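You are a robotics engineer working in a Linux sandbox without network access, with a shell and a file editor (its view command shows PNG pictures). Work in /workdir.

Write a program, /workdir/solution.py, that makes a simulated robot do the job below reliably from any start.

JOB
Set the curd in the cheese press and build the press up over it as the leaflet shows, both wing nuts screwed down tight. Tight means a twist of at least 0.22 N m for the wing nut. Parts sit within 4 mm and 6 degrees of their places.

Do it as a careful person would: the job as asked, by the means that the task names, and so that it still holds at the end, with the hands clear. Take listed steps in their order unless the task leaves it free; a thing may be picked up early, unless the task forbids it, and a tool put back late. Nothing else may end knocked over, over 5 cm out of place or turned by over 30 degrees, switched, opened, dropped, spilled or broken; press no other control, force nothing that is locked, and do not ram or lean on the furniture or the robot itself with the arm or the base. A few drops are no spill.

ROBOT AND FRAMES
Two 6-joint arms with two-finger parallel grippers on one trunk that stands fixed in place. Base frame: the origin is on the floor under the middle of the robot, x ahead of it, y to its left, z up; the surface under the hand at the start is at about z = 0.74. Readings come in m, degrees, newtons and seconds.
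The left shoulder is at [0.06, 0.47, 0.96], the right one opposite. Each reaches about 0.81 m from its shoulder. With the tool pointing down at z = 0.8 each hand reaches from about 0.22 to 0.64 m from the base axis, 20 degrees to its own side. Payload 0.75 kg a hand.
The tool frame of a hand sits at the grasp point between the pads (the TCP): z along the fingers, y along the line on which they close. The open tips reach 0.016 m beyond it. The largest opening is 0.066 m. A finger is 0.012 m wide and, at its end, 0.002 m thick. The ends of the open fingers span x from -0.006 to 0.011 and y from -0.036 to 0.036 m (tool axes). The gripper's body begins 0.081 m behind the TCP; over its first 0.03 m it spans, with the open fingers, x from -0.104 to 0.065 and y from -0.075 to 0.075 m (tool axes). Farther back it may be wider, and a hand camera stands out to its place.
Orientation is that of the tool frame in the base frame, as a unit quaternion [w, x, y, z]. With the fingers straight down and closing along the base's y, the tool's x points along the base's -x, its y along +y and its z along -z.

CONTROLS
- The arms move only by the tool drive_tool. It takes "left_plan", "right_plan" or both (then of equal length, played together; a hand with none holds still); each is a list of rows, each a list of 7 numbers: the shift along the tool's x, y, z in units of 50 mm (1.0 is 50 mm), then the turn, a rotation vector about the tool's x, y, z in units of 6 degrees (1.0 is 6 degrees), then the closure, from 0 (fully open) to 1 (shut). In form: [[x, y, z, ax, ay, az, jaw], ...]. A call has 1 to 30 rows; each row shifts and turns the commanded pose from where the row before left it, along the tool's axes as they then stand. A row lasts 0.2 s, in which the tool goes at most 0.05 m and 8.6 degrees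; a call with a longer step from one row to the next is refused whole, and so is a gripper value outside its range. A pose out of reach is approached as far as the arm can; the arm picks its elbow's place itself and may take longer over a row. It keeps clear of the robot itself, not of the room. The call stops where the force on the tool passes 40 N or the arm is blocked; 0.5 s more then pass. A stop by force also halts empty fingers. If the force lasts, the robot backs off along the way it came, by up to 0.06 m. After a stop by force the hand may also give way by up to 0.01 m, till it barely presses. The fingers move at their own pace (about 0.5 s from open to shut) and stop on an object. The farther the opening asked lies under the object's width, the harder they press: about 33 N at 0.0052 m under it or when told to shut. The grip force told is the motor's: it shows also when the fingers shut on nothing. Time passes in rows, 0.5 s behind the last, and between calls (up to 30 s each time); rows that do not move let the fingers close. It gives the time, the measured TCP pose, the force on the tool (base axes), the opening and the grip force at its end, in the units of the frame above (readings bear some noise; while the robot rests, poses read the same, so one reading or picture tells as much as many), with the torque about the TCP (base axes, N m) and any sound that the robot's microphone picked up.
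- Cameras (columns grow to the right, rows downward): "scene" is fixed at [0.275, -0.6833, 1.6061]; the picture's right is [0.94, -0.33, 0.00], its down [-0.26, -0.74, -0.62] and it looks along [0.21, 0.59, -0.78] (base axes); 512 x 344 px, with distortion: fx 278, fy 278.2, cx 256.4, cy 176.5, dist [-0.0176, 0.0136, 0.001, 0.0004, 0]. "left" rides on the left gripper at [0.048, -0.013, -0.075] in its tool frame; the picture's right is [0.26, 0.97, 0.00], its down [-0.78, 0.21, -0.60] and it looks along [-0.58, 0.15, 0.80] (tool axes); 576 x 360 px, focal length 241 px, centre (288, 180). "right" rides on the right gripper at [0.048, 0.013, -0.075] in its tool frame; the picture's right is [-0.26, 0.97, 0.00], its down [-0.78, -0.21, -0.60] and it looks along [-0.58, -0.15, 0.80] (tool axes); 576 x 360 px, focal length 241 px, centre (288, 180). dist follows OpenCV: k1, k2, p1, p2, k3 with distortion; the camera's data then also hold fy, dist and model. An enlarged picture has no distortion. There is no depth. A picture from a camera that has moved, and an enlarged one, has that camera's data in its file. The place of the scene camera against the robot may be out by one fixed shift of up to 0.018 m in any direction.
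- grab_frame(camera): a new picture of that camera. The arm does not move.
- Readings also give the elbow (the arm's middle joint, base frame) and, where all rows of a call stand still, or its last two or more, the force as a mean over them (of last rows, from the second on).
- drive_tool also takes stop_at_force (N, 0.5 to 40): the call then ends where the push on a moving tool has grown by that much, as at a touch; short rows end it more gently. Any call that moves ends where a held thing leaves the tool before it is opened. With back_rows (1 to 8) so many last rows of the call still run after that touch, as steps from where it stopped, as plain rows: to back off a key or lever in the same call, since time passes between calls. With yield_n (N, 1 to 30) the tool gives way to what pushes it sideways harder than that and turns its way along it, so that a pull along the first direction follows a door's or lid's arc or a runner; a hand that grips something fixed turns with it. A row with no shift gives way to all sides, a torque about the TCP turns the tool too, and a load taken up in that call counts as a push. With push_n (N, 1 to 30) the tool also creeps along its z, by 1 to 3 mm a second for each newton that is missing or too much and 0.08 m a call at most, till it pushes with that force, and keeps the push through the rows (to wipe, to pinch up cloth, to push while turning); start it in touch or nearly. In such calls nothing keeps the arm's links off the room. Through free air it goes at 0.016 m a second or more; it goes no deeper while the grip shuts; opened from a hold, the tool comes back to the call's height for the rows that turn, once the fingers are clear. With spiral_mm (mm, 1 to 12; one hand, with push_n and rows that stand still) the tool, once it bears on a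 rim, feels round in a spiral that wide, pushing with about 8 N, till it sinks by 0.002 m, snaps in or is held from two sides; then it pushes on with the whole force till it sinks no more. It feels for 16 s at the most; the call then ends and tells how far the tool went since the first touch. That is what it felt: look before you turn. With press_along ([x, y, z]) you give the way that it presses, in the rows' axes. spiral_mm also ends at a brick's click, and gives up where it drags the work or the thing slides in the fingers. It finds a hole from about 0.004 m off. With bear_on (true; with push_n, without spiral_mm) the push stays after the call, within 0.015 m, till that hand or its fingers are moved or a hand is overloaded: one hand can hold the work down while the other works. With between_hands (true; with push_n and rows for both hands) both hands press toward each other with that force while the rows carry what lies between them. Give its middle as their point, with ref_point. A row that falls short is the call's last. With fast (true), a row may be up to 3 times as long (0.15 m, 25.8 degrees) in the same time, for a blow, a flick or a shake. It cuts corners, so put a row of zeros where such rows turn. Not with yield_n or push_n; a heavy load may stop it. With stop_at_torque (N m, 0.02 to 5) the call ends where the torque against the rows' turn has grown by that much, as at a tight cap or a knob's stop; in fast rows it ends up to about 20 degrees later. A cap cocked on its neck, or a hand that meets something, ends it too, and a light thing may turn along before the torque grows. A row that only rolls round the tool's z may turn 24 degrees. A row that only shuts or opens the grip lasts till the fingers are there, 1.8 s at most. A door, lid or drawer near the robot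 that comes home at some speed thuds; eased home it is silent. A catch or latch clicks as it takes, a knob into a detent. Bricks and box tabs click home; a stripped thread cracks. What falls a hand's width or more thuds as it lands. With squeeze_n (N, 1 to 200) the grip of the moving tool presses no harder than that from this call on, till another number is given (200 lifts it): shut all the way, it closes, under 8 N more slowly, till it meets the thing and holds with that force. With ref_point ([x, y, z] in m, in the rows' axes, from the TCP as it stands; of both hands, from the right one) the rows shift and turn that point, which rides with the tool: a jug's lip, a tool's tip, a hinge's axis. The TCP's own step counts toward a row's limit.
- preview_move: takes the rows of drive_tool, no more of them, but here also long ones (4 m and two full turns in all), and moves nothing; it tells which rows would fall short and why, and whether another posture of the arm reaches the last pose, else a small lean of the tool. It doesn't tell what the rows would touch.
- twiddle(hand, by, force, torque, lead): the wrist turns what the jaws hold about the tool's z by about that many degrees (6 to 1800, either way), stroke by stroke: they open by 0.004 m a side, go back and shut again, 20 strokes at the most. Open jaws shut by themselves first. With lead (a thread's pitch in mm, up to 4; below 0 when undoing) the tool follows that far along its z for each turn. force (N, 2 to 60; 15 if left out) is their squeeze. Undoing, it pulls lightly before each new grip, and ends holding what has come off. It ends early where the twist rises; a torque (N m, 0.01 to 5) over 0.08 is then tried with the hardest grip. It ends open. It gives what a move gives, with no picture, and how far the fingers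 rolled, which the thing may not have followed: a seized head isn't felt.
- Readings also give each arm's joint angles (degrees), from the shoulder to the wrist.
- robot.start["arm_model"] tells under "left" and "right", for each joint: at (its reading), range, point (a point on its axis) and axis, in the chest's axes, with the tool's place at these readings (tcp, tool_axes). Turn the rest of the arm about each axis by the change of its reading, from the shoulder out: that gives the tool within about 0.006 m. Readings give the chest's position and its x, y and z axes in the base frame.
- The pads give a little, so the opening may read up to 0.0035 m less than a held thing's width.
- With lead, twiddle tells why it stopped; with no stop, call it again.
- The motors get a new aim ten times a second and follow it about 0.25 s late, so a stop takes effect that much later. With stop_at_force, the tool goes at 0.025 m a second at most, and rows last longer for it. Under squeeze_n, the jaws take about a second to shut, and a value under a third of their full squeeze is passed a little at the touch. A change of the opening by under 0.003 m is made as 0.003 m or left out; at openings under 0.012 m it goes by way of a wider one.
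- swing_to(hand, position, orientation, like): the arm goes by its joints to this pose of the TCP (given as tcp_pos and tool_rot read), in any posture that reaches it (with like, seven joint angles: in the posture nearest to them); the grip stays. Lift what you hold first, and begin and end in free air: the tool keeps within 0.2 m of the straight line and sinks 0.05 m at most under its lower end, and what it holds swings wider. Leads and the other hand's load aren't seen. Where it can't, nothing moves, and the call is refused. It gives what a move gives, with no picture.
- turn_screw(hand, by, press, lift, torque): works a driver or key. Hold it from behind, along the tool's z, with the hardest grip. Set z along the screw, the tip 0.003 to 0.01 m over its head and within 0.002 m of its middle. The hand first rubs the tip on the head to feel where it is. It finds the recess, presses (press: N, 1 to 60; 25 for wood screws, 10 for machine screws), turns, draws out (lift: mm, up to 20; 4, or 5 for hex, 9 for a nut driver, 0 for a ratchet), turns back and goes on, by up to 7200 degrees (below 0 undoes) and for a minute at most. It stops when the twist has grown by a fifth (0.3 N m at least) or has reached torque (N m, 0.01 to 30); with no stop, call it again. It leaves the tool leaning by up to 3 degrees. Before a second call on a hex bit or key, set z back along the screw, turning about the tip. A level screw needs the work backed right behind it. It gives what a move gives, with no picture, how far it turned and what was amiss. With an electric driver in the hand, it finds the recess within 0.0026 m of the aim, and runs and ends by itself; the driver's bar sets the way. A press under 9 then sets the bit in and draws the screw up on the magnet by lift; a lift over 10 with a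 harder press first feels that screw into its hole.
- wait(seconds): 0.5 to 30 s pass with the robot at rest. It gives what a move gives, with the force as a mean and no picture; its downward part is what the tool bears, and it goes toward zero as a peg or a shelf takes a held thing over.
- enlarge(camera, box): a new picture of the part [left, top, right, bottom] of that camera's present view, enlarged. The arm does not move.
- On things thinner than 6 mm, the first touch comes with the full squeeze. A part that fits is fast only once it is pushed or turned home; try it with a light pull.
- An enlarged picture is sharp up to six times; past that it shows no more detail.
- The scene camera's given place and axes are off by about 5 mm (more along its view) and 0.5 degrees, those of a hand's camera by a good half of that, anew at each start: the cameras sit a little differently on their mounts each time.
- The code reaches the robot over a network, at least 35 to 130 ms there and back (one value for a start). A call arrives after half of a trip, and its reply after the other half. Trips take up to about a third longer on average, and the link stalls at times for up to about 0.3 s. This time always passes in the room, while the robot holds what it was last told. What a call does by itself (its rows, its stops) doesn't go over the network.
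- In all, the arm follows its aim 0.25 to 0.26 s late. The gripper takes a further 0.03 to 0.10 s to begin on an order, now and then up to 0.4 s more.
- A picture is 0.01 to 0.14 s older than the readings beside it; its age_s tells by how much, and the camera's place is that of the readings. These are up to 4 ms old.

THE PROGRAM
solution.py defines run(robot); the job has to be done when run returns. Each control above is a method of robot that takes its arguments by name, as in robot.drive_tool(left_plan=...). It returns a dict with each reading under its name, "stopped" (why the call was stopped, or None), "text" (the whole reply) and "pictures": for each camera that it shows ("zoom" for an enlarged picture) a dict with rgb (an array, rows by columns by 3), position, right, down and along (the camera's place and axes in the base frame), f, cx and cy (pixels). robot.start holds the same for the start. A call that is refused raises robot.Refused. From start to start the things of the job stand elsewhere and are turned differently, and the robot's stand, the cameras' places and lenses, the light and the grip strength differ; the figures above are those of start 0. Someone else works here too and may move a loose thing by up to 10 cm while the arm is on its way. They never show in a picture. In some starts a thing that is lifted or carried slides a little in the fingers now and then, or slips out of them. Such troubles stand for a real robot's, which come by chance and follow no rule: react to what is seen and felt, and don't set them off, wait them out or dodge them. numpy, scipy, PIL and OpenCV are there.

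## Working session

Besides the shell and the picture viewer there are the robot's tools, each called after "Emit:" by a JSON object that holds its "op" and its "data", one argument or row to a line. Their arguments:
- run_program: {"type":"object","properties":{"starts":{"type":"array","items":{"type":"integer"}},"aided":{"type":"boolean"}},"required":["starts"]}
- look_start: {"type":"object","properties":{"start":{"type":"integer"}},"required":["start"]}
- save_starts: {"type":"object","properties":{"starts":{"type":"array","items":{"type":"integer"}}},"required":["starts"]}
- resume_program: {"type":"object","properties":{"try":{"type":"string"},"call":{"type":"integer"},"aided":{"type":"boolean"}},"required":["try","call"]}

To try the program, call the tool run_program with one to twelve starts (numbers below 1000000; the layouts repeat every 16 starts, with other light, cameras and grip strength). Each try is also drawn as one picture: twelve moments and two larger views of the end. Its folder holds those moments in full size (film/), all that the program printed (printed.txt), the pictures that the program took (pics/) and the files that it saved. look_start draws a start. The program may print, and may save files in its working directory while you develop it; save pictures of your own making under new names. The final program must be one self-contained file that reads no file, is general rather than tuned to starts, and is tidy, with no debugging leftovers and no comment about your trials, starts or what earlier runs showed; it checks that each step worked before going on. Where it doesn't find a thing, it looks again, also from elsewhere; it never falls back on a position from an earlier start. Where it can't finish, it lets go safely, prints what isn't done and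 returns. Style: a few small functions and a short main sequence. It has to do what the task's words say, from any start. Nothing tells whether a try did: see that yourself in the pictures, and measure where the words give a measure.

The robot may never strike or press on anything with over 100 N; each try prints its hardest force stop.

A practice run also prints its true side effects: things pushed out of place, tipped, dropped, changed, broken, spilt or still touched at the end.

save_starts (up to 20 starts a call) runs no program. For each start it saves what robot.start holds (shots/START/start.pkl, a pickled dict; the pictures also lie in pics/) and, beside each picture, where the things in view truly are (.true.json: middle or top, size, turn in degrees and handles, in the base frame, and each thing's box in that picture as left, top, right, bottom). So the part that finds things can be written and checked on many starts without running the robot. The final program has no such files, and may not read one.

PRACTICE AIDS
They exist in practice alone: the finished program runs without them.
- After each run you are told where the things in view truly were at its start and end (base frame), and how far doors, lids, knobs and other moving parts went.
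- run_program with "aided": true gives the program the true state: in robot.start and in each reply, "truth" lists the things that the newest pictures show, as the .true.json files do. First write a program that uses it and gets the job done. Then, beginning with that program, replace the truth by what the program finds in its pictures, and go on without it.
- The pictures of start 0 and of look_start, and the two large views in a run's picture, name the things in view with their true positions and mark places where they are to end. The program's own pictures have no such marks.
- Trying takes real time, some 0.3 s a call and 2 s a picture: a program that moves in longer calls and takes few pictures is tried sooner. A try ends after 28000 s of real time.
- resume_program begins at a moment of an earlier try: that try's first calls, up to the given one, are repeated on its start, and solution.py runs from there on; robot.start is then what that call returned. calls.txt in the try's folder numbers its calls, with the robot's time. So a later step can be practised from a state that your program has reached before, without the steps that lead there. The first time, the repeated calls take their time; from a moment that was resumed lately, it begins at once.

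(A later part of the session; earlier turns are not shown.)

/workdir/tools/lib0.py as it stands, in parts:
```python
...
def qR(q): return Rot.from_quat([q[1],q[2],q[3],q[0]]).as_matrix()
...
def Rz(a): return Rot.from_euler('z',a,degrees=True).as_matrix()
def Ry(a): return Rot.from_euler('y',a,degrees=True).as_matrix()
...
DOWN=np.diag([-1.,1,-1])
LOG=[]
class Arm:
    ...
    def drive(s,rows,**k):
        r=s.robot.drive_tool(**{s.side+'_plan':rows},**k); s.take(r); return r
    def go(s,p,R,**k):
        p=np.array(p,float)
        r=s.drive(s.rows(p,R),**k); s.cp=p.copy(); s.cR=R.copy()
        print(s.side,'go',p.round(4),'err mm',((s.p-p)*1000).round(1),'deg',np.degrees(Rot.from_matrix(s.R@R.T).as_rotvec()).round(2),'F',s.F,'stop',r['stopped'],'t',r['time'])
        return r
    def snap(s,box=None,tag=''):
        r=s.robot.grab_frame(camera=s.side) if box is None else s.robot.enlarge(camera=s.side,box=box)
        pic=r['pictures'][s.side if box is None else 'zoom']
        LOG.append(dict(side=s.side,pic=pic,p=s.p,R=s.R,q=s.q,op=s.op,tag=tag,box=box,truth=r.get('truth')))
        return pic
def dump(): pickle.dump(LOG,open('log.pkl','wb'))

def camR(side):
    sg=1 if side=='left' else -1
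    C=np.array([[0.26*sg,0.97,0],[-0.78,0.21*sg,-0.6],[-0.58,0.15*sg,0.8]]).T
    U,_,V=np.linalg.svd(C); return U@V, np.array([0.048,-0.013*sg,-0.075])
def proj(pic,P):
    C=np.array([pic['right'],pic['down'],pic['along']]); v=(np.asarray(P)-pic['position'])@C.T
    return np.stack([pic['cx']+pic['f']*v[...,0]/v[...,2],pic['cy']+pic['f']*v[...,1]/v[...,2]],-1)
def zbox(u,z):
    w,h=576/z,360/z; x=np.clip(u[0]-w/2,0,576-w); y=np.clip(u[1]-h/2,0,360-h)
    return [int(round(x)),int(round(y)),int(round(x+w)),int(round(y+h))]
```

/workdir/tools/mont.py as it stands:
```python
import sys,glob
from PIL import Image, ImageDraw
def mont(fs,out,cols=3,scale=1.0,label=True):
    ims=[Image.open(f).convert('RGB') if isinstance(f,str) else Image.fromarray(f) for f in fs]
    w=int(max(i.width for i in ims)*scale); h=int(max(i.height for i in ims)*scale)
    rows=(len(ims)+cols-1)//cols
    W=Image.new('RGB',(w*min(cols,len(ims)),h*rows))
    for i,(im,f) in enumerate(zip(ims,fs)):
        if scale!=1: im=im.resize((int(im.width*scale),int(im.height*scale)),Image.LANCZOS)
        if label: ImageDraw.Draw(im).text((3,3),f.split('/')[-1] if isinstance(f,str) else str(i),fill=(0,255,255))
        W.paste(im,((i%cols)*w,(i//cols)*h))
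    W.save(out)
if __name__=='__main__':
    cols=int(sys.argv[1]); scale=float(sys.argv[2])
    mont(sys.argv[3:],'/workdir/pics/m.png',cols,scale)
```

View /workdir/pics/m.png

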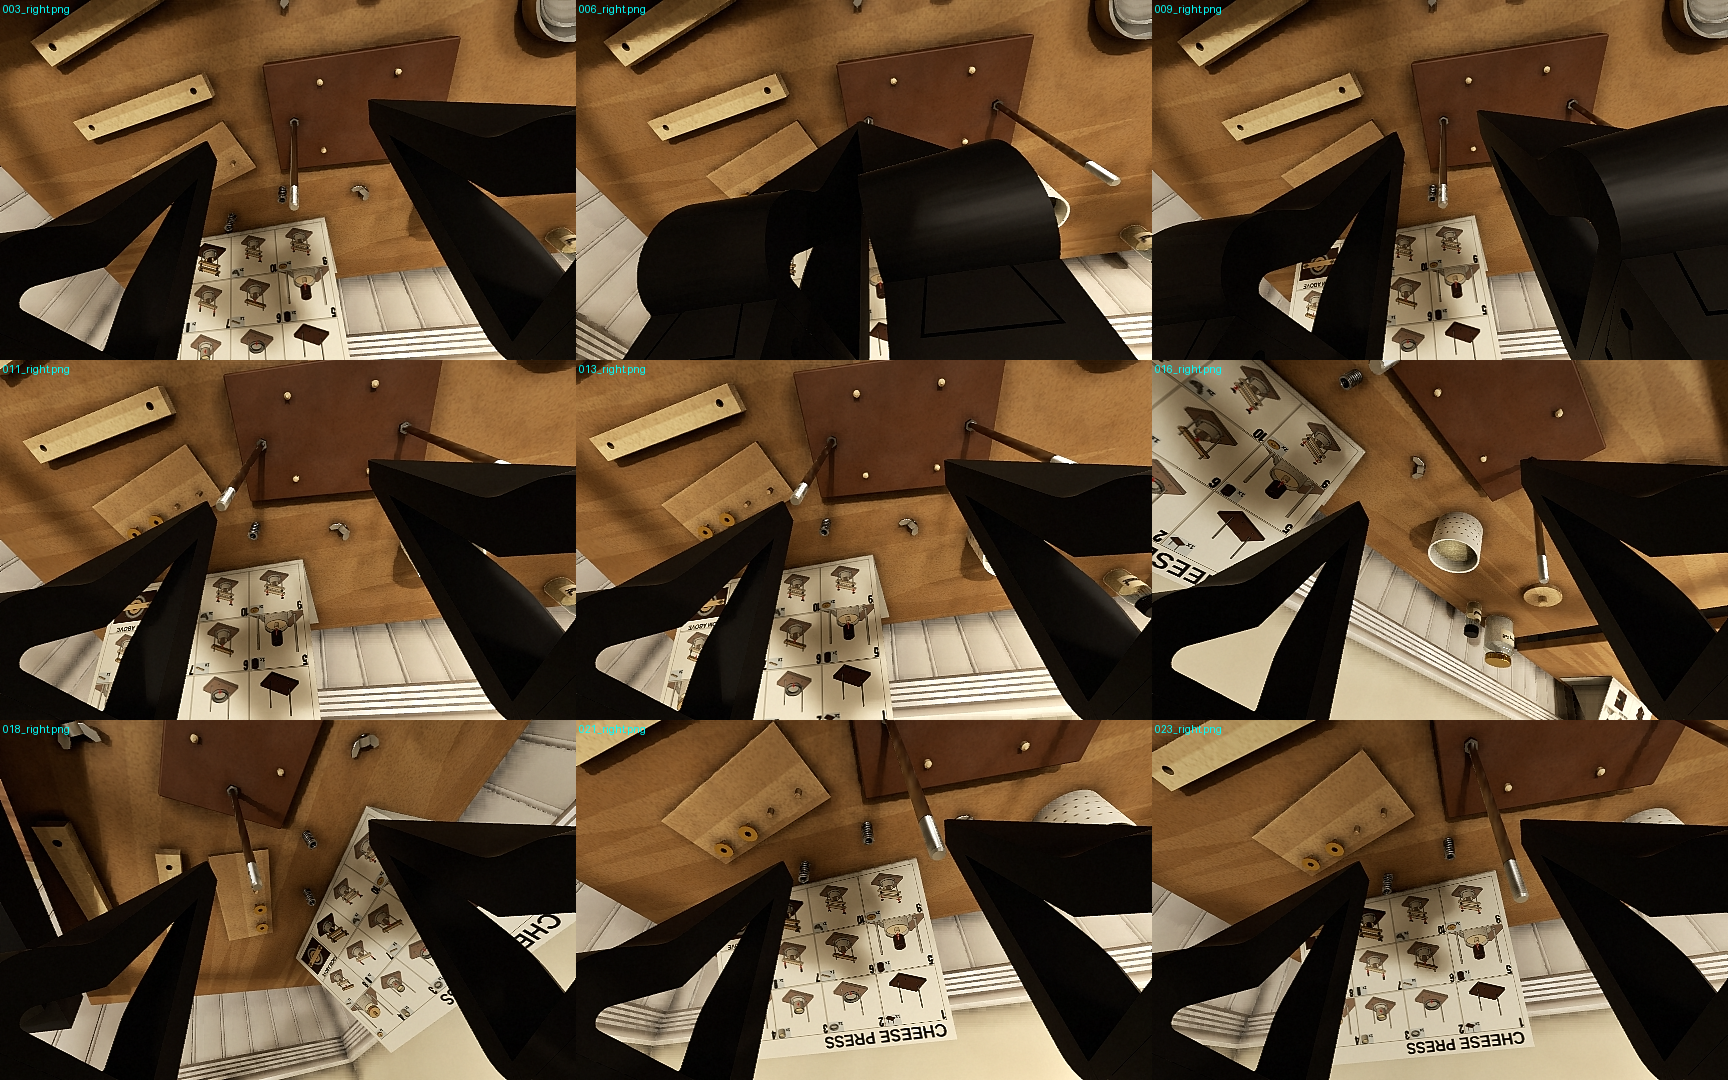

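```bash
cd /workdir; python3 - <<'EOF'
import pickle,json,numpy as np
np.set_printoptions(precision=4,suppress=True,linewidth=200)
S={'L':np.array([.06,.47]),'R':np.array([.06,-.47])}
for i in range(16):
    d=pickle.load(open(f'shots/{i}/start.pkl','rb'))
    T={}
    for c in ('scene','left','right'):
        for t in json.load(open(f'shots/{i}/pics/000_{c}.true.json'))['things']: T[(t['name'],tuple(t['centre']))]=t
    T=list(T.values())
    b=[t for t in T if t['name']=='press base'][0]
    c=np.array(b['centre'][:2]); a=np.radians(b['yaw']); u=np.array([np.cos(a),np.sin(a)])
    rods=sorted([c+0.1*u,c-0.1*u],key=lambda p:p[1])
    f=lambda p:'(%.2f,%.2f)L%.3f R%.3f'%(p[0],p[1],np.linalg.norm(p-S['L']),np.linalg.norm(p-S['R']))
    print(i,'yaw',b['yaw'],'c',f(c),'| rods',f(rods[0]),f(rods[1]), d['chest position'], len(T), d['left_tcp_pos'],d['right_tcp_pos'])
    print('     ',[ (t['name'].split()[-1], 'L%.2f'%np.linalg.norm(t['centre'][:2]-S['L']),'R%.2f'%np.linalg.norm(t['centre'][:2]-S['R'])) for t in T if t['name'].split()[-1] in('hoop','follower','block','spring','nut')])
for i in (0,1,2):
    d=pickle.load(open(f'shots/{i}/start.pkl','rb'))
    for s in ('left','right'):
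        m=d['arm_model'][s]; P=np.array(m['point']+[m['tcp']]); print(s,m['at'],np.linalg.norm(np.diff(P,axis=0),axis=1))
EOF
```

```text
0 yaw -95.0 c (0.42,-0.03)L0.622 R0.569 | rods (0.42,-0.13)L0.701 R0.490 (0.43,0.07)L0.551 R0.653 [0.0001, -0.0, 0.9601] 14 [0.2734, 0.0955, 1.0522] [0.3189, -0.1526, 1.0328]
      [('hoop', 'L0.67', 'R0.82'), ('follower', 'L0.55', 'R1.02'), ('block', 'L0.49', 'R0.51'), ('spring', 'L0.82', 'R0.57'), ('spring', 'L0.94', 'R0.56'), ('nut', 'L0.73', 'R0.68'), ('nut', 'L0.61', 'R0.41')]
1 yaw -86.0 c (0.39,-0.07)L0.633 R0.521 | rods (0.40,-0.17)L0.723 R0.453 (0.39,0.03)L0.546 R0.597 [0.0, -0.0001, 0.9602] 15 [0.3484, 0.0593, 0.985] [0.3583, -0.2147, 0.9968]
      [('hoop', 'L0.66', 'R0.75'), ('follower', 'L0.34', 'R0.86'), ('block', 'L0.21', 'R0.84'), ('spring', 'L0.72', 'R0.63'), ('spring', 'L0.68', 'R0.64'), ('nut', 'L1.03', 'R0.36'), ('nut', 'L0.83', 'R0.36')]
2 yaw 98.0 c (0.46,-0.01)L0.618 R0.611 | rods (0.47,-0.10)L0.705 R0.550 (0.44,0.09)L0.536 R0.681 [0.0002, -0.0, 0.9601] 15 [0.3425, 0.0881, 1.0383] [0.3494, -0.229, 1.0442]
      [('hoop', 'L0.49', 'R0.84'), ('follower', 'L0.43', 'R0.97'), ('block', 'L0.31', 'R0.98'), ('spring', 'L0.62', 'R0.38'), ('spring', 'L0.87', 'R0.56'), ('nut', 'L0.92', 'R0.51'), ('nut', 'L0.92', 'R0.31')]
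3 yaw -93.0 c (0.39,0.03)L0.551 R0.602 | rods (0.39,-0.07)L0.631 R0.518 (0.40,0.13)L0.479 R0.690 [-0.0, -0.0, 0.9601] 15 [0.3249, 0.1406, 1.0327] [0.4088, -0.2465, 0.9921]
      [('hoop', 'L0.57', 'R0.88'), ('follower', 'L0.46', 'R1.01'), ('block', 'L0.27', 'R0.95'), ('spring', 'L0.80', 'R0.61'), ('spring', 'L0.46', 'R0.54'), ('nut', 'L0.81', 'R0.54'), ('nut', 'L0.97', 'R0.52')]
4 yaw -92.0 c (0.37,0.04)L0.528 R0.599 | rods (0.37,-0.06)L0.610 R0.514 (0.37,0.14)L0.454 R0.688 [0.0001, -0.0, 0.96] 14 [0.3182, 0.1543, 1.0497] [0.2645, -0.1155, 1.0693]
      [('hoop', 'L0.70', 'R0.91'), ('follower', 'L0.59', 'R1.05'), ('block', 'L0.30', 'R0.94'), ('spring', 'L0.90', 'R0.41'), ('spring', 'L0.72', 'R0.75'), ('nut', 'L0.95', 'R0.40'), ('nut', 'L0.67', 'R0.62')]
5 yaw -88.0 c (0.42,0.02)L0.580 R0.609 | rods (0.43,-0.08)L0.663 R0.534 (0.42,0.12)L0.504 R0.690 [-0.0002, 0.0, 0.9601] 15 [0.342, 0.088, 0.9904] [0.3523, -0.2247, 1.0233]
      [('hoop', 'L0.55', 'R0.86'), ('follower', 'L0.46', 'R0.96'), ('block', 'L0.25', 'R0.91'), ('spring', 'L0.50', 'R0.51'), ('spring', 'L0.89', 'R0.53'), ('nut', 'L0.80', 'R0.53'), ('nut', 'L1.00', 'R0.49')]
6 yaw -88.0 c (0.42,-0.02)L0.606 R0.581 | rods (0.43,-0.12)L0.691 R0.509 (0.42,0.08)L0.527 R0.660 [0.0001, -0.0001, 0.9601] 14 [0.2786, 0.0786, 1.0695] [0.4368, -0.3488, 0.9852]
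      [('hoop', 'L0.52', 'R0.84'), ('follower', 'L0.50', 'R0.98'), ('block', 'L0.23', 'R1.00'), ('spring', 'L0.92', 'R0.37'), ('nut', 'L1.02', 'R0.47'), ('nut', 'L0.87', 'R0.53')]
7 yaw -90.0 c (0.47,0.05)L0.583 R0.659 | rods (0.47,-0.05)L0.659 R0.583 (0.47,0.15)L0.516 R0.741 [-0.0001, 0.0001, 0.9601] 14 [0.2784, 0.0799, 1.0467] [0.3846, -0.2564, 0.9821]
      [('hoop', 'L0.71', 'R0.81'), ('follower', 'L0.39', 'R1.01'), ('block', 'L0.25', 'R0.93'), ('spring', 'L0.95', 'R0.45'), ('spring', 'L0.77', 'R0.68'), ('nut', 'L1.00', 'R0.54')]
8 yaw -91.0 c (0.43,0.05)L0.565 R0.639 | rods (0.43,-0.05)L0.643 R0.560 (0.44,0.15)L0.496 R0.723 [-0.0001, -0.0001, 0.9602] 14 [0.3262, 0.1364, 1.0549] [0.2621, -0.1215, 1.0869]
      [('hoop', 'L0.72', 'R0.81'), ('follower', 'L0.62', 'R0.98'), ('block', 'L0.32', 'R0.96'), ('spring', 'L0.42', 'R0.64'), ('spring', 'L0.84', 'R0.62'), ('nut', 'L0.79', 'R0.66'), ('nut', 'L0.86', 'R0.47')]
9 yaw -97.0 c (0.36,-0.09)L0.635 R0.482 | rods (0.35,-0.19)L0.719 R0.400 (0.37,0.01)L0.556 R0.570 [0.0, -0.0002, 0.96] 15 [0.3522, 0.0151, 0.9559] [0.3091, -0.2817, 1.0811]
      [('hoop', 'L0.59', 'R0.82'), ('follower', 'L0.30', 'R0.84'), ('block', 'L0.65', 'R0.73'), ('spring', 'L0.88', 'R0.48'), ('spring', 'L1.06', 'R0.35'), ('nut', 'L1.01', 'R0.29'), ('nut', 'L0.92', 'R0.33')]
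10 yaw -111.0 c (0.36,0.00)L0.560 R0.560 | rods (0.33,-0.09)L0.624 R0.462 (0.40,0.09)L0.507 R0.658 [0.0001, -0.0001, 0.96] 15 [0.3159, 0.1608, 1.0615] [0.3339, -0.1141, 1.0018]
      [('hoop', 'L0.72', 'R0.81'), ('follower', 'L0.32', 'R1.00'), ('block', 'L0.57', 'R0.84'), ('spring', 'L0.80', 'R0.57'), ('spring', 'L0.91', 'R0.55'), ('nut', 'L0.86', 'R0.54'), ('nut', 'L0.72', 'R0.64')]
11 yaw -23.0 c (0.36,-0.10)L0.644 R0.472 | rods (0.45,-0.14)L0.724 R0.509 (0.26,-0.06)L0.571 R0.455 [0.0, 0.0, 0.9601] 14 [0.3515, 0.0205, 0.982] [0.4489, -0.3526, 1.005]
      [('hoop', 'L0.55', 'R0.80'), ('follower', 'L0.28', 'R0.80'), ('block', 'L0.42', 'R0.88'), ('spring', 'L0.83', 'R0.54'), ('nut', 'L1.05', 'R0.53'), ('nut', 'L0.87', 'R0.53')]
12 yaw 7.0 c (0.55,0.03)L0.656 R0.700 | rods (0.45,0.02)L0.595 R0.625 (0.65,0.04)L0.725 R0.781 [-0.0001, -0.0001, 0.96] 13 [0.349, 0.0522, 0.958] [0.3412, -0.2977, 1.0902]
      [('hoop', 'L0.51', 'R0.82'), ('follower', 'L0.36', 'R0.95'), ('block', 'L0.49', 'R0.51'), ('spring', 'L1.01', 'R0.41'), ('nut', 'L0.50', 'R0.58'), ('nut', 'L0.96', 'R0.35')]
13 yaw 92.0 c (0.38,-0.02)L0.588 R0.552 | rods (0.39,-0.12)L0.676 R0.477 (0.38,0.08)L0.505 R0.634 [0.0001, -0.0, 0.9601] 13 [0.2807, 0.0723, 1.08] [0.3201, -0.1495, 1.0226]
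      [('hoop', 'L0.63', 'R0.91'), ('follower', 'L0.59', 'R1.08'), ('block', 'L0.27', 'R0.98'), ('spring', 'L0.63', 'R0.67'), ('spring', 'L0.89', 'R0.41'), ('nut', 'L0.67', 'R0.72')]
14 yaw -18.0 c (0.46,0.04)L0.591 R0.646 | rods (0.56,0.01)L0.680 R0.687 (0.37,0.07)L0.506 R0.618 [-0.0, 0.0, 0.9602] 15 [0.3527, 0.2249, 1.0674] [0.3436, -0.0742, 1.0123]
      [('hoop', 'L0.52', 'R0.86'), ('follower', 'L0.50', 'R1.10'), ('block', 'L0.21', 'R1.01'), ('spring', 'L0.42', 'R0.61'), ('spring', 'L0.52', 'R0.50'), ('nut', 'L0.79', 'R0.42'), ('nut', 'L0.80', 'R0.58')]
15 yaw -94.0 c (0.47,-0.00)L0.626 R0.625 | rods (0.47,-0.10)L0.700 R0.549 (0.48,0.10)L0.561 R0.707 [-0.0001, 0.0, 0.9602] 15 [0.3438, 0.078, 0.9947] [0.3491, -0.2286, 1.0067]
      [('hoop', 'L0.72', 'R0.87'), ('follower', 'L0.60', 'R0.96'), ('block', 'L0.48', 'R1.08'), ('spring', 'L0.54', 'R0.52'), ('spring', 'L0.74', 'R0.69'), ('nut', 'L1.01', 'R0.49'), ('nut', 'L0.89', 'R0.44')]
left [60.32, 15.18, 0.0, 71.37, 0.05, 94.76, 60.07] [0.0481 0.     0.3058 0.1999 0.1    0.1047 0.095 ]
right [50.86, 10.7, 0.0, 81.41, -0.04, 89.12, 50.65] [0.048  0.     0.3058 0.2    0.1    0.1047 0.095 ]
left [54.96, 31.2, 0.0, 59.01, -0.04, 91.14, 54.65] [0.0481 0.     0.3059 0.2    0.1001 0.1047 0.095 ]
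right [40.6, 8.16, 0.0, 91.82, 0.0, 81.24, 40.4] [0.048  0.     0.3059 0.1999 0.1    0.1047 0.095 ]
left [53.51, 25.09, 0.0, 58.9, -0.03, 97.36, 53.23] [0.0481 0.     0.3058 0.2    0.1001 0.1047 0.0949]
right [39.8, 4.13, 0.0, 88.0, 0.0, 89.03, 39.61] [0.048  0.     0.3058 0.2    0.1    0.1048 0.0949]
```

```bash
cd /workdir
cat >> tools/lib0.py <<'EOF'
def ik(side,p,R):
    sg=1 if side=='right' else -1
    w=p-0.1997*R[:,2]-np.array([0.06,-0.47*sg,0.96]); d=np.linalg.norm(w)
    if d>0.6: return None
    az=np.degrees(np.arctan2(w[1],w[0])); U,F=0.3058,0.3
    bend=np.degrees(np.arccos((d*d-U*U-F*F)/(2*U*F)))
    up=np.degrees(np.arctan2(np.hypot(w[0],w[1]),w[2])-np.arccos((d*d+U*U-F*F)/(2*U*d)))
    M=(Rz(az)@Ry(up+bend)).T@R
    a,b,c=Rot.from_matrix(M).as_euler('ZYZ',degrees=True)
    return np.array([az*sg,up-11.23,0,bend+11.23,a,b,c])
def lookpose(side,eye,target,roll=0,row=70):
    C,c=camR(side)
    ray=np.array([0,(row-180)/241.3,1]); ray/=np.linalg.norm(ray); rt=C@ray
    d=target-eye; d/=np.linalg.norm(d)
    R0=Rz(roll)@DOWN
    R=Rot.align_vectors([d],[R0@rt])[0].as_matrix()@R0
    return eye-R@c,R
EOF
python3 - <<'EOF'
import sys; sys.path.insert(0,'/workdir/tools')
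from lib0 import *
L=pickle.load(open('/workdir/runs/006_start0/log.pkl','rb'))
for e in L: print(ik('right',e['p'],e['R']),e['q'])
d=pickle.load(open('/workdir/shots/0/start.pkl','rb'))
print(ik('left',np.array(d['left_tcp_pos']),qR(d['left_tool_rot'])),d['left_joint angles'])
for e in L[:3]:
    p=e['pic']; C=np.array([p['right'],p['down'],p['along']]).T
    print((e['R'].T@C).round(4), (e['R'].T@(p['position']-e['p'])).round(4))
for i in range(6):
  d=pickle.load(open(f'/workdir/shots/{i}/start.pkl','rb'))
  for s in ('left','right'):
    p=d['pictures'][s]; C=np.array([p['right'],p['down'],p['along']]).T; R=qR(d[s+'_tool_rot'])
    print(s,(R.T@C).T.ravel().round(4), (R.T@(p['position']-d[s+'_tcp_pos'])).round(4),p['f'],p['cx'],p['cy'])
EOF
```

```text
[ 5.36666265e+01  1.99324716e+01  0.00000000e+00  6.49766507e+01
 -1.91423853e-02  9.55036018e+01  5.36648592e+01] [53.7 20.   0.  64.9  0.  95.6 53.6]
[53.69813439 20.10399963  0.         64.5982952  -0.13593697 95.4826613
 53.91454757] [53.7 20.1  0.  64.6  0.  95.5 53.8]
[ 5.37111537e+01  2.00666701e+01  0.00000000e+00  6.45785321e+01
 -9.28962422e-02  9.52871542e+01  5.39317217e+01] [53.7 20.1  0.  64.6  0.  95.3 53.9]
None [ 5.020e+01  4.630e+01  0.000e+00  1.920e+01 -1.000e-01  1.148e+02
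  5.010e+01]
None [ 50.2  48.3   0.   14.9   0.4 117.1  50.1]
[ 55.65553288  29.0563293    0.          53.89579251 -16.08523479
  86.82205344  -4.46958717] [ 55.7  29.1   0.   53.8 -16.1  87.   -4.6]
[ 55.73547134  28.50343405   0.          54.97204986 -16.15431504
  86.37526486 115.05720893] [ 55.7  28.5   0.   55.  -16.2  86.4 115. ]
[ 49.9134418   12.21214205   0.          87.86640418 -15.9163382
  68.23584884  54.44484942] [ 49.9  12.2   0.   87.8 -15.8  68.2  54.3]
[ 52.62012852   9.29849349   0.          93.45371787 -16.73704337
  66.38371627  57.78455335] [ 52.6   9.3   0.   93.4 -16.6  66.5  57.7]
[ 6.03118232e+01  1.52253949e+01  0.00000000e+00  7.13216632e+01
 -2.71679234e-02  9.47889596e+01 -6.00845928e+01] [60.3, 15.2, 0.0, 71.4, 0.1, 94.8, 60.1]
[[-0.2548 -0.7757 -0.5774]
 [ 0.967  -0.2034 -0.1534]
 [ 0.0016 -0.5974  0.8019]] [ 0.0478  0.0139 -0.0741]
[[-2.539e-01 -7.766e-01 -5.765e-01]
 [ 9.672e-01 -2.034e-01 -1.521e-01]
 [ 9.000e-04 -5.963e-01  8.028e-01]] [ 0.0484  0.0132 -0.0738]
[[-0.2548 -0.7761 -0.5769]
 [ 0.9669 -0.2035 -0.1535]
 [ 0.0017 -0.5969  0.8023]] [ 0.0484  0.0136 -0.0735]
left [ 0.2571  0.9664  0.0027 -0.7752  0.2078 -0.5966 -0.5771  0.1513  0.8025] [ 0.0484 -0.0127 -0.0743] 241.3 288.0 180.0
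right [-0.2542  0.9672  0.0012 -0.7763 -0.2033 -0.5967 -0.5768 -0.1526  0.8025] [ 0.0483  0.0134 -0.0739] 241.3 288.0 180.0
left [ 2.556e-01  9.668e-01  5.000e-04 -7.754e-01  2.054e-01 -5.972e-01
 -5.776e-01  1.523e-01  8.020e-01] [ 0.0481 -0.0131 -0.0741] 241.3 288.0 180.0
right [-2.571e-01  9.664e-01 -4.000e-04 -7.747e-01 -2.064e-01 -5.978e-01
 -5.778e-01 -1.534e-01  8.017e-01] [ 0.0478  0.0125 -0.0735] 241.3 288.0 180.0
left [ 2.557e-01  9.668e-01  2.000e-04 -7.761e-01  2.054e-01 -5.963e-01
 -5.764e-01  1.523e-01  8.028e-01] [ 0.0481 -0.0127 -0.074 ] 241.3 288.0 180.0
right [-2.562e-01  9.666e-01 -1.000e-04 -7.745e-01 -2.053e-01 -5.984e-01
 -5.784e-01 -1.532e-01  8.012e-01] [ 0.0484  0.0122 -0.0731] 241.3 288.0 180.0
left [ 2.559e-01  9.667e-01 -7.000e-04 -7.762e-01  2.051e-01 -5.962e-01
 -5.761e-01  1.531e-01  8.029e-01] [ 0.0485 -0.0126 -0.0738] 241.3 288.0 180.0
right [-2.580e-01  9.662e-01 -8.000e-04 -7.756e-01 -2.076e-01 -5.961e-01
 -5.761e-01 -1.531e-01  8.029e-01] [ 0.0491  0.0129 -0.0735] 241.3 288.0 180.0
left [ 0.256   0.9668  0.0012 -0.7757  0.2062 -0.5964 -0.5768  0.1516  0.8028] [ 0.0483 -0.0129 -0.0741] 241.3 288.0 180.0
right [-0.2559  0.9666  0.001  -0.7759 -0.2048 -0.5967 -0.5766 -0.1535  0.8025] [ 0.0485  0.0121 -0.0734] 241.3 288.0 180.0
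left [ 2.575e-01  9.663e-01 -6.000e-04 -7.753e-01  2.062e-01 -5.970e-01
 -5.767e-01  1.541e-01  8.022e-01] [ 0.0485 -0.013  -0.0741] 241.3 288.0 180.0
right [-2.552e-01  9.669e-01 -9.000e-04 -7.755e-01 -2.053e-01 -5.970e-01
 -5.774e-01 -1.516e-01  8.023e-01] [ 0.0487  0.0125 -0.0736] 241.3 288.0 180.0
```

```bash
cd /workdir; cat > tools/e3.py <<'EOF'
def run(robot):
    rng=np.random.default_rng(1)
    A={'right':Arm(robot,'right'),'left':Arm(robot,'left')}
    b=[t for t in robot.start['truth'] if t['name']=='press base'][0]
    c=np.array([*b['centre'][:2],0.76])
    home={'right':[0.3,-0.38,1.06],'left':[0.3,0.38,1.06]}
    for s,a in A.items():
        a.jaw=1
        a.go([a.p[0]-0.02,a.p[1]+(0.02 if s=='left' else -0.02),max(a.p[2],1.03)],DOWN); a.go(home[s],DOWN)
    for s,a in A.items():
        n=0
        while n<14:
            eye=c+np.array([rng.uniform(-.25,.15),rng.uniform(-.3,.3),rng.uniform(0.25,.5)])
            p,R=lookpose(s,eye,c,rng.uniform(-70,70)+(50 if s=='right' else -50),row=65)
            q=ik(s,p,R)
            if q is None or p[2]<1.02 or q[3]<30 or not 25<q[5]<118 or abs(q[4])>70 or abs(q[6])>150 or R[2,2]>-0.6: continue
            n+=1
            a.go(p,R); a.drive([[0]*6+[1]]*2)
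            pic=a.snap(tag='w'); LOG[-1].update(F=a.F,cp=a.cp,cR=a.cR,T=a.r[s+'_torque'])
            if n<=5: a.snap(zbox(proj(pic,c),2.2),tag='z')
        a.go(home[s],DOWN)
    dump()
EOF
cat tools/lib0.py tools/e3.py > solution.py
```

```text
(no output)
```

Emit:
{"op": "run_program", "data": {
  "starts": [9,5,10],
  "aided": true
}}

```text
start 9: the program ran to its end; ended at 102 s after 100 calls; force stops 0; side effects: none; picture: runs/007_start9/film.png
truly, at the start (base frame, m): press base middle [0.358, -0.091, 0.857], turned -97.0 degrees; whey dish middle [0.336, 0.14, 0.752], turned -88.0 degrees; curd hoop middle [0.569, 0.177, 0.777], turned 17.0 degrees; round follower middle [0.323, 0.323, 0.756], turned -149.0 degrees; pusher block middle [0.567, 0.059, 0.762], turned -168.0 degrees; cross bar middle [0.232, -0.419, 0.749], turned -91.0 degrees; coil spring middle [0.506, -0.293, 0.76], turned 95.0 degrees; coil spring middle [0.409, -0.534, 0.76], turned 14.0 degrees; cross bar middle [0.304, -0.428, 0.749], turned -90.0 degrees; brass washer middle [0.436, -0.398, 0.757], turned -90.0 degrees; brass washer middle [0.436, -0.453, 0.757], turned -90.0 degrees; wing nut middle [0.352, -0.5, 0.748], turned -91.0 degrees; wing nut middle [0.383, -0.396, 0.756], turned 176.0 degrees; press parts board middle [0.411, -0.378, 0.751], turned -90.0 degrees; leaflet middle [0.651, -0.388, 0.873], turned -97.0 degrees
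truly, at the end (base frame, m): press base middle [0.358, -0.091, 0.857], turned -97.0 degrees; whey dish middle [0.336, 0.14, 0.752], turned -88.0 degrees; curd hoop middle [0.569, 0.177, 0.777], turned 17.0 degrees; pusher block middle [0.567, 0.059, 0.762], turned -168.0 degrees; cross bar middle [0.232, -0.419, 0.749], turned -91.0 degrees; coil spring middle [0.506, -0.293, 0.76], turned 95.0 degrees; coil spring middle [0.409, -0.534, 0.76], turned 14.0 degrees; cross bar middle [0.304, -0.428, 0.749], turned -90.0 degrees; brass washer middle [0.436, -0.398, 0.757], turned -90.0 degrees; brass washer middle [0.436, -0.453, 0.757], turned -90.0 degrees; wing nut middle [0.352, -0.5, 0.748], turned -91.0 degrees; wing nut middle [0.383, -0.396, 0.756], turned 176.0 degrees; press parts board middle [0.411, -0.378, 0.751], turned -90.0 degrees; leaflet middle [0.651, -0.388, 0.873], turned -97.0 degrees
err mm [-1.5 -2.5 -3.5] deg [-0.17  0.31  0.31] F [-6.9 -9.1 -6.7] stop None t 35.8
right go [ 0.2731 -0.1561  1.031 ] err mm [ 2.   1.7 -3.1] deg [-0.69  0.47 -0.76] F [4.8 7.2 2.3] stop None t 38.1
right go [ 0.3557 -0.2573  1.1824] err mm [-1.2 -2.6 -2.3] deg [-0.41 -0.03  0.35] F [-8.4 -4.8 -8.3] stop None t 40.8
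right go [ 0.3222 -0.1474  1.0405] err mm [1.  0.5 4.2] deg [ 0.24 -0.21 -0.56] F [1.3 1.3 4.2] stop None t 44.5
right go [ 0.3907 -0.1259  1.0274] err mm [-1.8  0.5 -0.3] deg [-0.62 -0.2   0.53] F [-10.6  -9.3  -6. ] stop None t 47.9
right go [ 0.1821 -0.0918  1.1934] err mm [-2.  -0.2 -4.2] deg [-0.64 -0.28  0.72] F [ -2.6 -11.  -10.5] stop None t 51.0
right go [ 0.3  -0.38  1.06] err mm [1.6 1.5 2.9] deg [ 0.   -0.11 -0.46] F [3.  1.9 4.1] stop None t 54.6
left go [0.3624 0.03   1.0735] err mm [-0.3  5.3  1.8] deg [ 0.27 -0.14  0.93] F [-9.2 10.8 -5.8] stop None t 57.0
left go [ 0.2069 -0.0196  1.0251] err mm [ 0.4 -2.  -6.6] deg [0.54 0.06 0.54] F [  1.7 -13.2   1.3] stop None t 60.6
left go [0.3326 0.1461 1.1795] err mm [ 0.8  1.5 -7.1] deg [ 0.63  0.43 -0.2 ] F [ 0.9  0.3 -5. ] stop None t 64.9
left go [0.2992 0.0646 1.04  ] err mm [-0.6  2.3  7. ] deg [-0.74 -0.07  0.71] F [-0.6  0.   1.9] stop None t 69.5
left go [0.2623 0.0615 1.0643] err mm [-0.   2.8 -8.9] deg [ 0.75 -0.03  0.01] F [ 0.4  0.1 -4. ] stop None t 71.8
left go [0.1871 0.0789 1.1475] err mm [-1.1  2.4 -6.7] deg [ 0.88 -0.52  0.13] F [ 2.1 -2.7 -1.6] stop None t 76.4
left go [0.1983 0.1607 1.1143] err mm [-1.2  1.7  2.2] deg [-0.11 -0.56  0.32] F [ 0.4 -5.4  3.6] stop None t 78.8
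left go [0.258  0.0547 1.0208] err mm [-3.1  4.7 -0.5] deg [0.04 0.08 0.88] F [-3.9  6.4 -2. ] stop None t 81.3
left go [0.2194 0.1538 1.1281] err mm [-0.3  0.5 -4.5] deg [0.02 0.02 0.43] F [ 0.1 -2.1 -1.6] stop None t 83.8
left go [0.2976 0.1507 1.1404] err mm [-3.6  4.6 -1. ] deg [-0.39 -0.72 -0.15] F [-5.6  4.3 -5.6] stop None t 86.4
left go [0.2917 0.1269 1.0711] err mm [-0.3  3.6  5.7] deg [-0.92 -0.02  1.11] F [0.7 0.6 2.9] stop None t 90.5
left go [0.3379 0.0423 1.1055] err mm [-0.6  4.7  1.6] deg [-0.01 -0.45  0.17] F [-6.6  9.6 -5.9] stop None t 93.2
left go [0.2247 0.0087 1.0409] err mm [-1.3 -2.4 -4.1] deg [ 0.65 -0.06  0.01] F [ 2.1 -9.9  2.1] stop None t 96.0
left go [ 0.3236 -0.015   1.0269] err mm [-1.4  4.3  2.8] deg [ 0.04 -0.85 -0.26] F [-5.5 11.8 -5.2] stop None t 98.7
left go [0.3  0.38 1.06] err mm [-1.6  0.1 -0.9] deg [-0.92 -0.23  0.23] F [ 5.2 -3.1  2.5] stop None t 102.5

start 5: the program ran to its end; ended at 99 s after 100 calls; force stops 0; side effects: none; picture: runs/007_start5/film.png
truly, at the start (base frame, m): press base middle [0.424, 0.018, 0.857], turned -88.0 degrees; whey dish middle [0.303, 0.245, 0.752], turned -90.0 degrees; curd hoop middle [0.554, 0.229, 0.777], turned -97.0 degrees; round follower middle [0.508, 0.378, 0.756], turned 179.0 degrees; pusher block middle [0.303, 0.407, 0.762], turned -141.0 degrees; cross bar middle [0.249, -0.256, 0.749], turned 110.0 degrees; coil spring middle [0.24, 0.002, 0.76], turned 114.0 degrees; coil spring middle [0.551, -0.268, 0.76], turned 60.0 degrees; cross bar middle [0.353, -0.301, 0.749], turned -88.0 degrees; brass washer middle [0.49, -0.305, 0.757], turned -90.0 degrees; brass washer middle [0.49, -0.36, 0.757], turned -90.0 degrees; wing nut middle [0.512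, -0.189, 0.756], turned -140.0 degrees; wing nut middle [0.549, -0.407, 0.748], turned -112.0 degrees; press parts board middle [0.465, -0.285, 0.751], turned -90.0 degrees; leaflet middle [0.711, -0.237, 0.873], turned -82.0 degrees
truly, at the end (base frame, m): press base middle [0.424, 0.018, 0.857], turned -88.0 degrees; whey dish middle [0.303, 0.245, 0.752], turned -90.0 degrees; curd hoop middle [0.554, 0.229, 0.777], turned -97.0 degrees; round follower middle [0.508, 0.378, 0.756], turned 179.0 degrees; pusher block middle [0.303, 0.407, 0.762], turned -141.0 degrees; cross bar middle [0.249, -0.256, 0.749], turned 110.0 degrees; coil spring middle [0.24, 0.002, 0.76], turned 114.0 degrees; coil spring middle [0.551, -0.268, 0.76], turned 60.0 degrees; cross bar middle [0.353, -0.301, 0.749], turned -88.0 degrees; brass washer middle [0.49, -0.305, 0.757], turned -90.0 degrees; brass washer middle [0.49, -0.36, 0.757], turned -90.0 degrees; wing nut middle [0.512, -0.189, 0.756], turned -140.0 degrees; wing nut middle [0.549, -0.407, 0.748], turned -112.0 degrees; press parts board middle [0.465, -0.285, 0.751], turned -90.0 degrees
11] err mm [ 0.7  1.9 -2.7] deg [-0.58  0.04 -0.86] F [2.9 7.7 2.8] stop None t 35.4
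right go [ 0.2563 -0.1237  1.0239] err mm [-1.9  2.5 -1.1] deg [-0.8  -0.09  0.18] F [2.5 6.9 1.4] stop None t 37.6
right go [ 0.2491 -0.1815  1.0333] err mm [-1.4  2.1 -0.5] deg [-0.43 -0.39  0.11] F [1.  5.8 2.2] stop None t 39.9
right go [ 0.3913 -0.1619  1.1137] err mm [-3.5 -0.4 -1.3] deg [-0.03 -0.22 -0.5 ] F [-6.9 -3.7 -5. ] stop None t 42.6
right go [ 0.4185 -0.068   1.0467] err mm [-0.5 -2.4  0.8] deg [-0.25  0.35 -0.95] F [-9.6 -9.2 -5.6] stop None t 45.5
right go [ 0.3115 -0.1859  1.1844] err mm [-0.6  1.8 -1.1] deg [-0.06  0.13  0.59] F [5.4 4.9 4.7] stop None t 50.4
right go [ 0.3  -0.38  1.06] err mm [-0.4  3.2  1. ] deg [ 0.57  0.34 -0.34] F [6.1 2.5 3.6] stop None t 53.3
left go [0.324  0.1637 1.0208] err mm [0.2 2.9 3.6] deg [-0.16 -0.32 -0.23] F [-1.1  1.4  1.6] stop None t 55.1
left go [0.3403 0.0429 1.0608] err mm [-0.2  3.   1.3] deg [-0.16 -0.02  0.51] F [-6.4 12.4 -6.7] stop None t 59.9
left go [0.3995 0.0736 1.0342] err mm [ 0.1 -1.9 -7.3] deg [ 0.75  0.71 -0.67] F [  9.2 -10.    3. ] stop None t 64.0
left go [0.2854 0.2628 1.1281] err mm [1.4 0.4 0.3] deg [-0.19 -0.07  0.07] F [ 3.8 -2.8  3.2] stop None t 67.2
left go [0.3636 0.2597 1.1404] err mm [-3.8  3.4 -1.6] deg [-0.2  -0.04 -0.37] F [-5.4  0.8 -4.9] stop None t 69.8
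left go [0.3577 0.2359 1.0711] err mm [ 1.8  2.4 -0.8] deg [-0.52  0.67  0.68] F [ 8.3 -2.6  2.8] stop None t 74.0
left go [0.4039 0.1513 1.1055] err mm [-0.6  4.8  0.7] deg [-0.17  0.08 -0.06] F [-7.1  6.5 -4.8] stop None t 76.7
left go [0.2687 0.0115 1.0834] err mm [-1.8  1.   1.6] deg [-0.24 -0.18  0.35] F [-3.7 14.  -5.8] stop None t 80.3
left go [0.2907 0.1177 1.0409] err mm [-1.4  0.1 -2.3] deg [ 0.7  -0.09 -0.24] F [ 3.4 -7.3  1.5] stop None t 83.0
left go [0.3352 0.1279 1.1828] err mm [-2.4  2.5  1.2] deg [-0.12 -0.43 -0.5 ] F [-7.   7.  -7.8] stop None t 86.2
left go [0.3577 0.0438 1.0334] err mm [-0.9  4.6  1.1] deg [ 0.19  0.36 -0.09] F [-6.  10.  -4.5] stop None t 88.8
left go [0.3155 0.0631 1.1366] err mm [  3.5   0.3 -10.1] deg [ 1.1   0.51 -0.03] F [ 1.  -0.5 -3.8] stop None t 91.1
left go [0.3896 0.094  1.0269] err mm [-1.   1.1  7.2] deg [-0.27 -0.56  0.28] F [ 0.6 -0.8  3. ] stop None t 94.0
left go [0.3086 0.1676 1.0391] err mm [ 0.9  0.9 -0.7] deg [ 0.14  0.27 -0.1 ] F [ 5.  -4.6  1.4] stop None t 96.3
left go [0.3  0.38 1.06] err mm [-2.1 -0.3 -4.2] deg [-1.03  0.57 -0.46] F [-1.5 -0.3 -3.6] stop None t 99.2

start 10: the program ran to its end; ended at 104 s after 100 calls; force stops 0; side effects: none; picture: runs/007_start10/film.png
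truly, at the start (base frame, m): press base middle [0.364, 0.0, 0.857], turned -111.0 degrees; whey dish middle [0.294, 0.246, 0.752], turned -91.0 degrees; curd hoop middle [0.658, 0.076, 0.777], turned 41.0 degrees; round follower middle [0.376, 0.48, 0.756], turned 54.0 degrees; pusher block middle [0.564, 0.206, 0.762], turned 143.0 degrees; cross bar middle [0.273, -0.303, 0.749], turned -75.0 degrees; coil spring middle [0.542, -0.168, 0.76], turned 58.0 degrees; coil spring middle [0.573, -0.281, 0.76], turned -150.0 degrees; cross bar middle [0.363, -0.297, 0.749], turned -90.0 degrees; brass washer middle [0.479, -0.304, 0.757], turned -87.0 degrees; brass washer middle [0.482, -0.359, 0.757], turned -87.0 degrees; wing nut middle [0.55, -0.234, 0.748], turned -18.0 degrees; wing nut middle [0.547, -0.057, 0.748], turned 129.0 degrees; press parts board middle [0.453, -0.285, 0.751], turned -87.0 degrees; leaflet middle [0.718, -0.232, 0.873], turned -88.0 degrees
truly, at the end (base frame, m): press base middle [0.364, 0.0, 0.857], turned -111.0 degrees; whey dish middle [0.294, 0.246, 0.752], turned -91.0 degrees; curd hoop middle [0.658, 0.076, 0.777], turned 41.0 degrees; round follower middle [0.376, 0.48, 0.756], turned 54.0 degrees; pusher block middle [0.564, 0.206, 0.762], turned 143.0 degrees; cross bar middle [0.273, -0.303, 0.749], turned -75.0 degrees; coil spring middle [0.542, -0.168, 0.76], turned 58.0 degrees; coil spring middle [0.573, -0.281, 0.76], turned -150.0 degrees; cross bar middle [0.363, -0.297, 0.749], turned -90.0 degrees; brass washer middle [0.479, -0.304, 0.757], turned -87.0 degrees; brass washer middle [0.482, -0.359, 0.757], turned -87.0 degrees; wing nut middle [0.55, -0.234, 0.748], turned -18.0 degrees; wing nut middle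 [0.547, -0.057, 0.748], turned 129.0 degrees; press parts board middle [0.453, -0.285, 0.751], turned -87.0 degrees
824] err mm [-1.3 -3.3  0.2] deg [-0.02 -0.36  0.21] F [ -8.5  -6.8 -10.4] stop None t 35.2
right go [ 0.3282 -0.0564  1.0405] err mm [1.2 0.1 8. ] deg [ 0.48 -0.08 -0.7 ] F [1.7 0.7 3.6] stop None t 38.9
right go [ 0.1871 -0.1009  1.2014] err mm [ 1.6  2.7 -7.6] deg [-1.31  0.02  0.09] F [ 0.7 -1.6 -5.6] stop None t 43.0
right go [ 0.1853 -0.1379  1.1311] err mm [ 0.6  1.  -0.1] deg [ 0.06 -0.27 -1.09] F [2.8 8.8 4.4] stop None t 45.9
right go [ 0.1963 -0.1417  1.0239] err mm [ 0.6 -1.2  3.6] deg [-0.38 -0.12 -0.21] F [3.  7.4 2. ] stop None t 48.2
right go [ 0.1891 -0.1995  1.0333] err mm [-1.3  2.1  3.2] deg [ 0.13 -0.61  0.26] F [-1.1  5.8  2.8] stop None t 50.7
right go [ 0.3  -0.38  1.06] err mm [-5.4  1.7 -3.1] deg [0.69 0.11 0.23] F [-5.2 -2.  -5.4] stop None t 54.0
left go [0.3052 0.1556 1.04  ] err mm [-1.6  4.5 -3. ] deg [0.19 0.26 0.72] F [-4.1  5.5 -3.5] stop None t 57.6
left go [0.2683 0.1525 1.0643] err mm [-1.   2.7 -8.7] deg [0.72 0.4  0.02] F [ 0.1  0.3 -5.2] stop None t 59.8
left go [0.1931 0.1699 1.1475] err mm [-0.9  0.6 -6.8] deg [ 0.8  -0.2  -0.07] F [ 1.   0.5 -5.7] stop None t 64.4
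left go [0.2043 0.2517 1.1143] err mm [-1.6 -0.7  0.2] deg [-0.   -0.56  0.33] F [ 1.6 -2.9  5.1] stop None t 66.8
left go [0.264  0.1457 1.0208] err mm [-1.9  5.4 -1.4] deg [0.35 0.06 0.33] F [-2.8  6.5 -2.5] stop None t 69.6
left go [0.2803 0.0249 1.0608] err mm [-0.7  1.7 -0.9] deg [0.29 0.04 0.99] F [-4.7 12.5 -6.2] stop None t 74.4
left go [0.3395 0.0556 1.0342] err mm [ 0.1 -2.9 -6.1] deg [ 0.75  0.23 -0.73] F [  8.5 -11.3   4.1] stop None t 78.3
left go [0.2254 0.2448 1.1281] err mm [-1.4 -1.9  1. ] deg [-0.19 -0.68 -0.36] F [ 2.4 -4.3  3.5] stop None t 81.4
left go [0.3036 0.2417 1.1404] err mm [-4.6  2.8 -4.3] deg [-0.2  -0.08 -0.48] F [-5.2  2.3 -6.7] stop None t 84.0
left go [0.2977 0.2179 1.0711] err mm [ 1.4  0.2 -0.7] deg [-0.49  0.36  0.76] F [ 6.2 -3.9  3.5] stop None t 88.3
left go [0.3439 0.1333 1.1055] err mm [-0.7  2.6 -0.2] deg [ 0.04 -0.3   0.41] F [-6.9  7.2 -6.4] stop None t 91.0
left go [ 0.2087 -0.0065  1.0834] err mm [-1.   0.5 -1.4] deg [ 0.29 -0.47  0.53] F [-1.7 11.7 -4.5] stop None t 94.6
left go [0.2307 0.0997 1.0409] err mm [-0.5 -2.7 -3.4] deg [ 0.79 -0.42 -0.34] F [ 2.7 -9.   2.9] stop None t 97.3
left go [0.2752 0.1099 1.1828] err mm [-2.6  2.8 -0.6] deg [ 0.09 -0.57 -0.48] F [-5.3  8.3 -9.2] stop None t 100.4
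left go [0.3  0.38 1.06] err mm [-1.  -1.3  0.5] deg [-0.8   0.    0.11] F [ 6.2 -3.6  4.1] stop None t 103.7
```

```bash
cd /workdir; ls runs;  python3 tools/mont.py 5 0.66 $(ls runs/007*/pics/*.png | tail -n +4 | head -25)
```

```text
002_start0
003_start11
004_start11
005_start0
006_start0
007_start10
007_start5
007_start9
```

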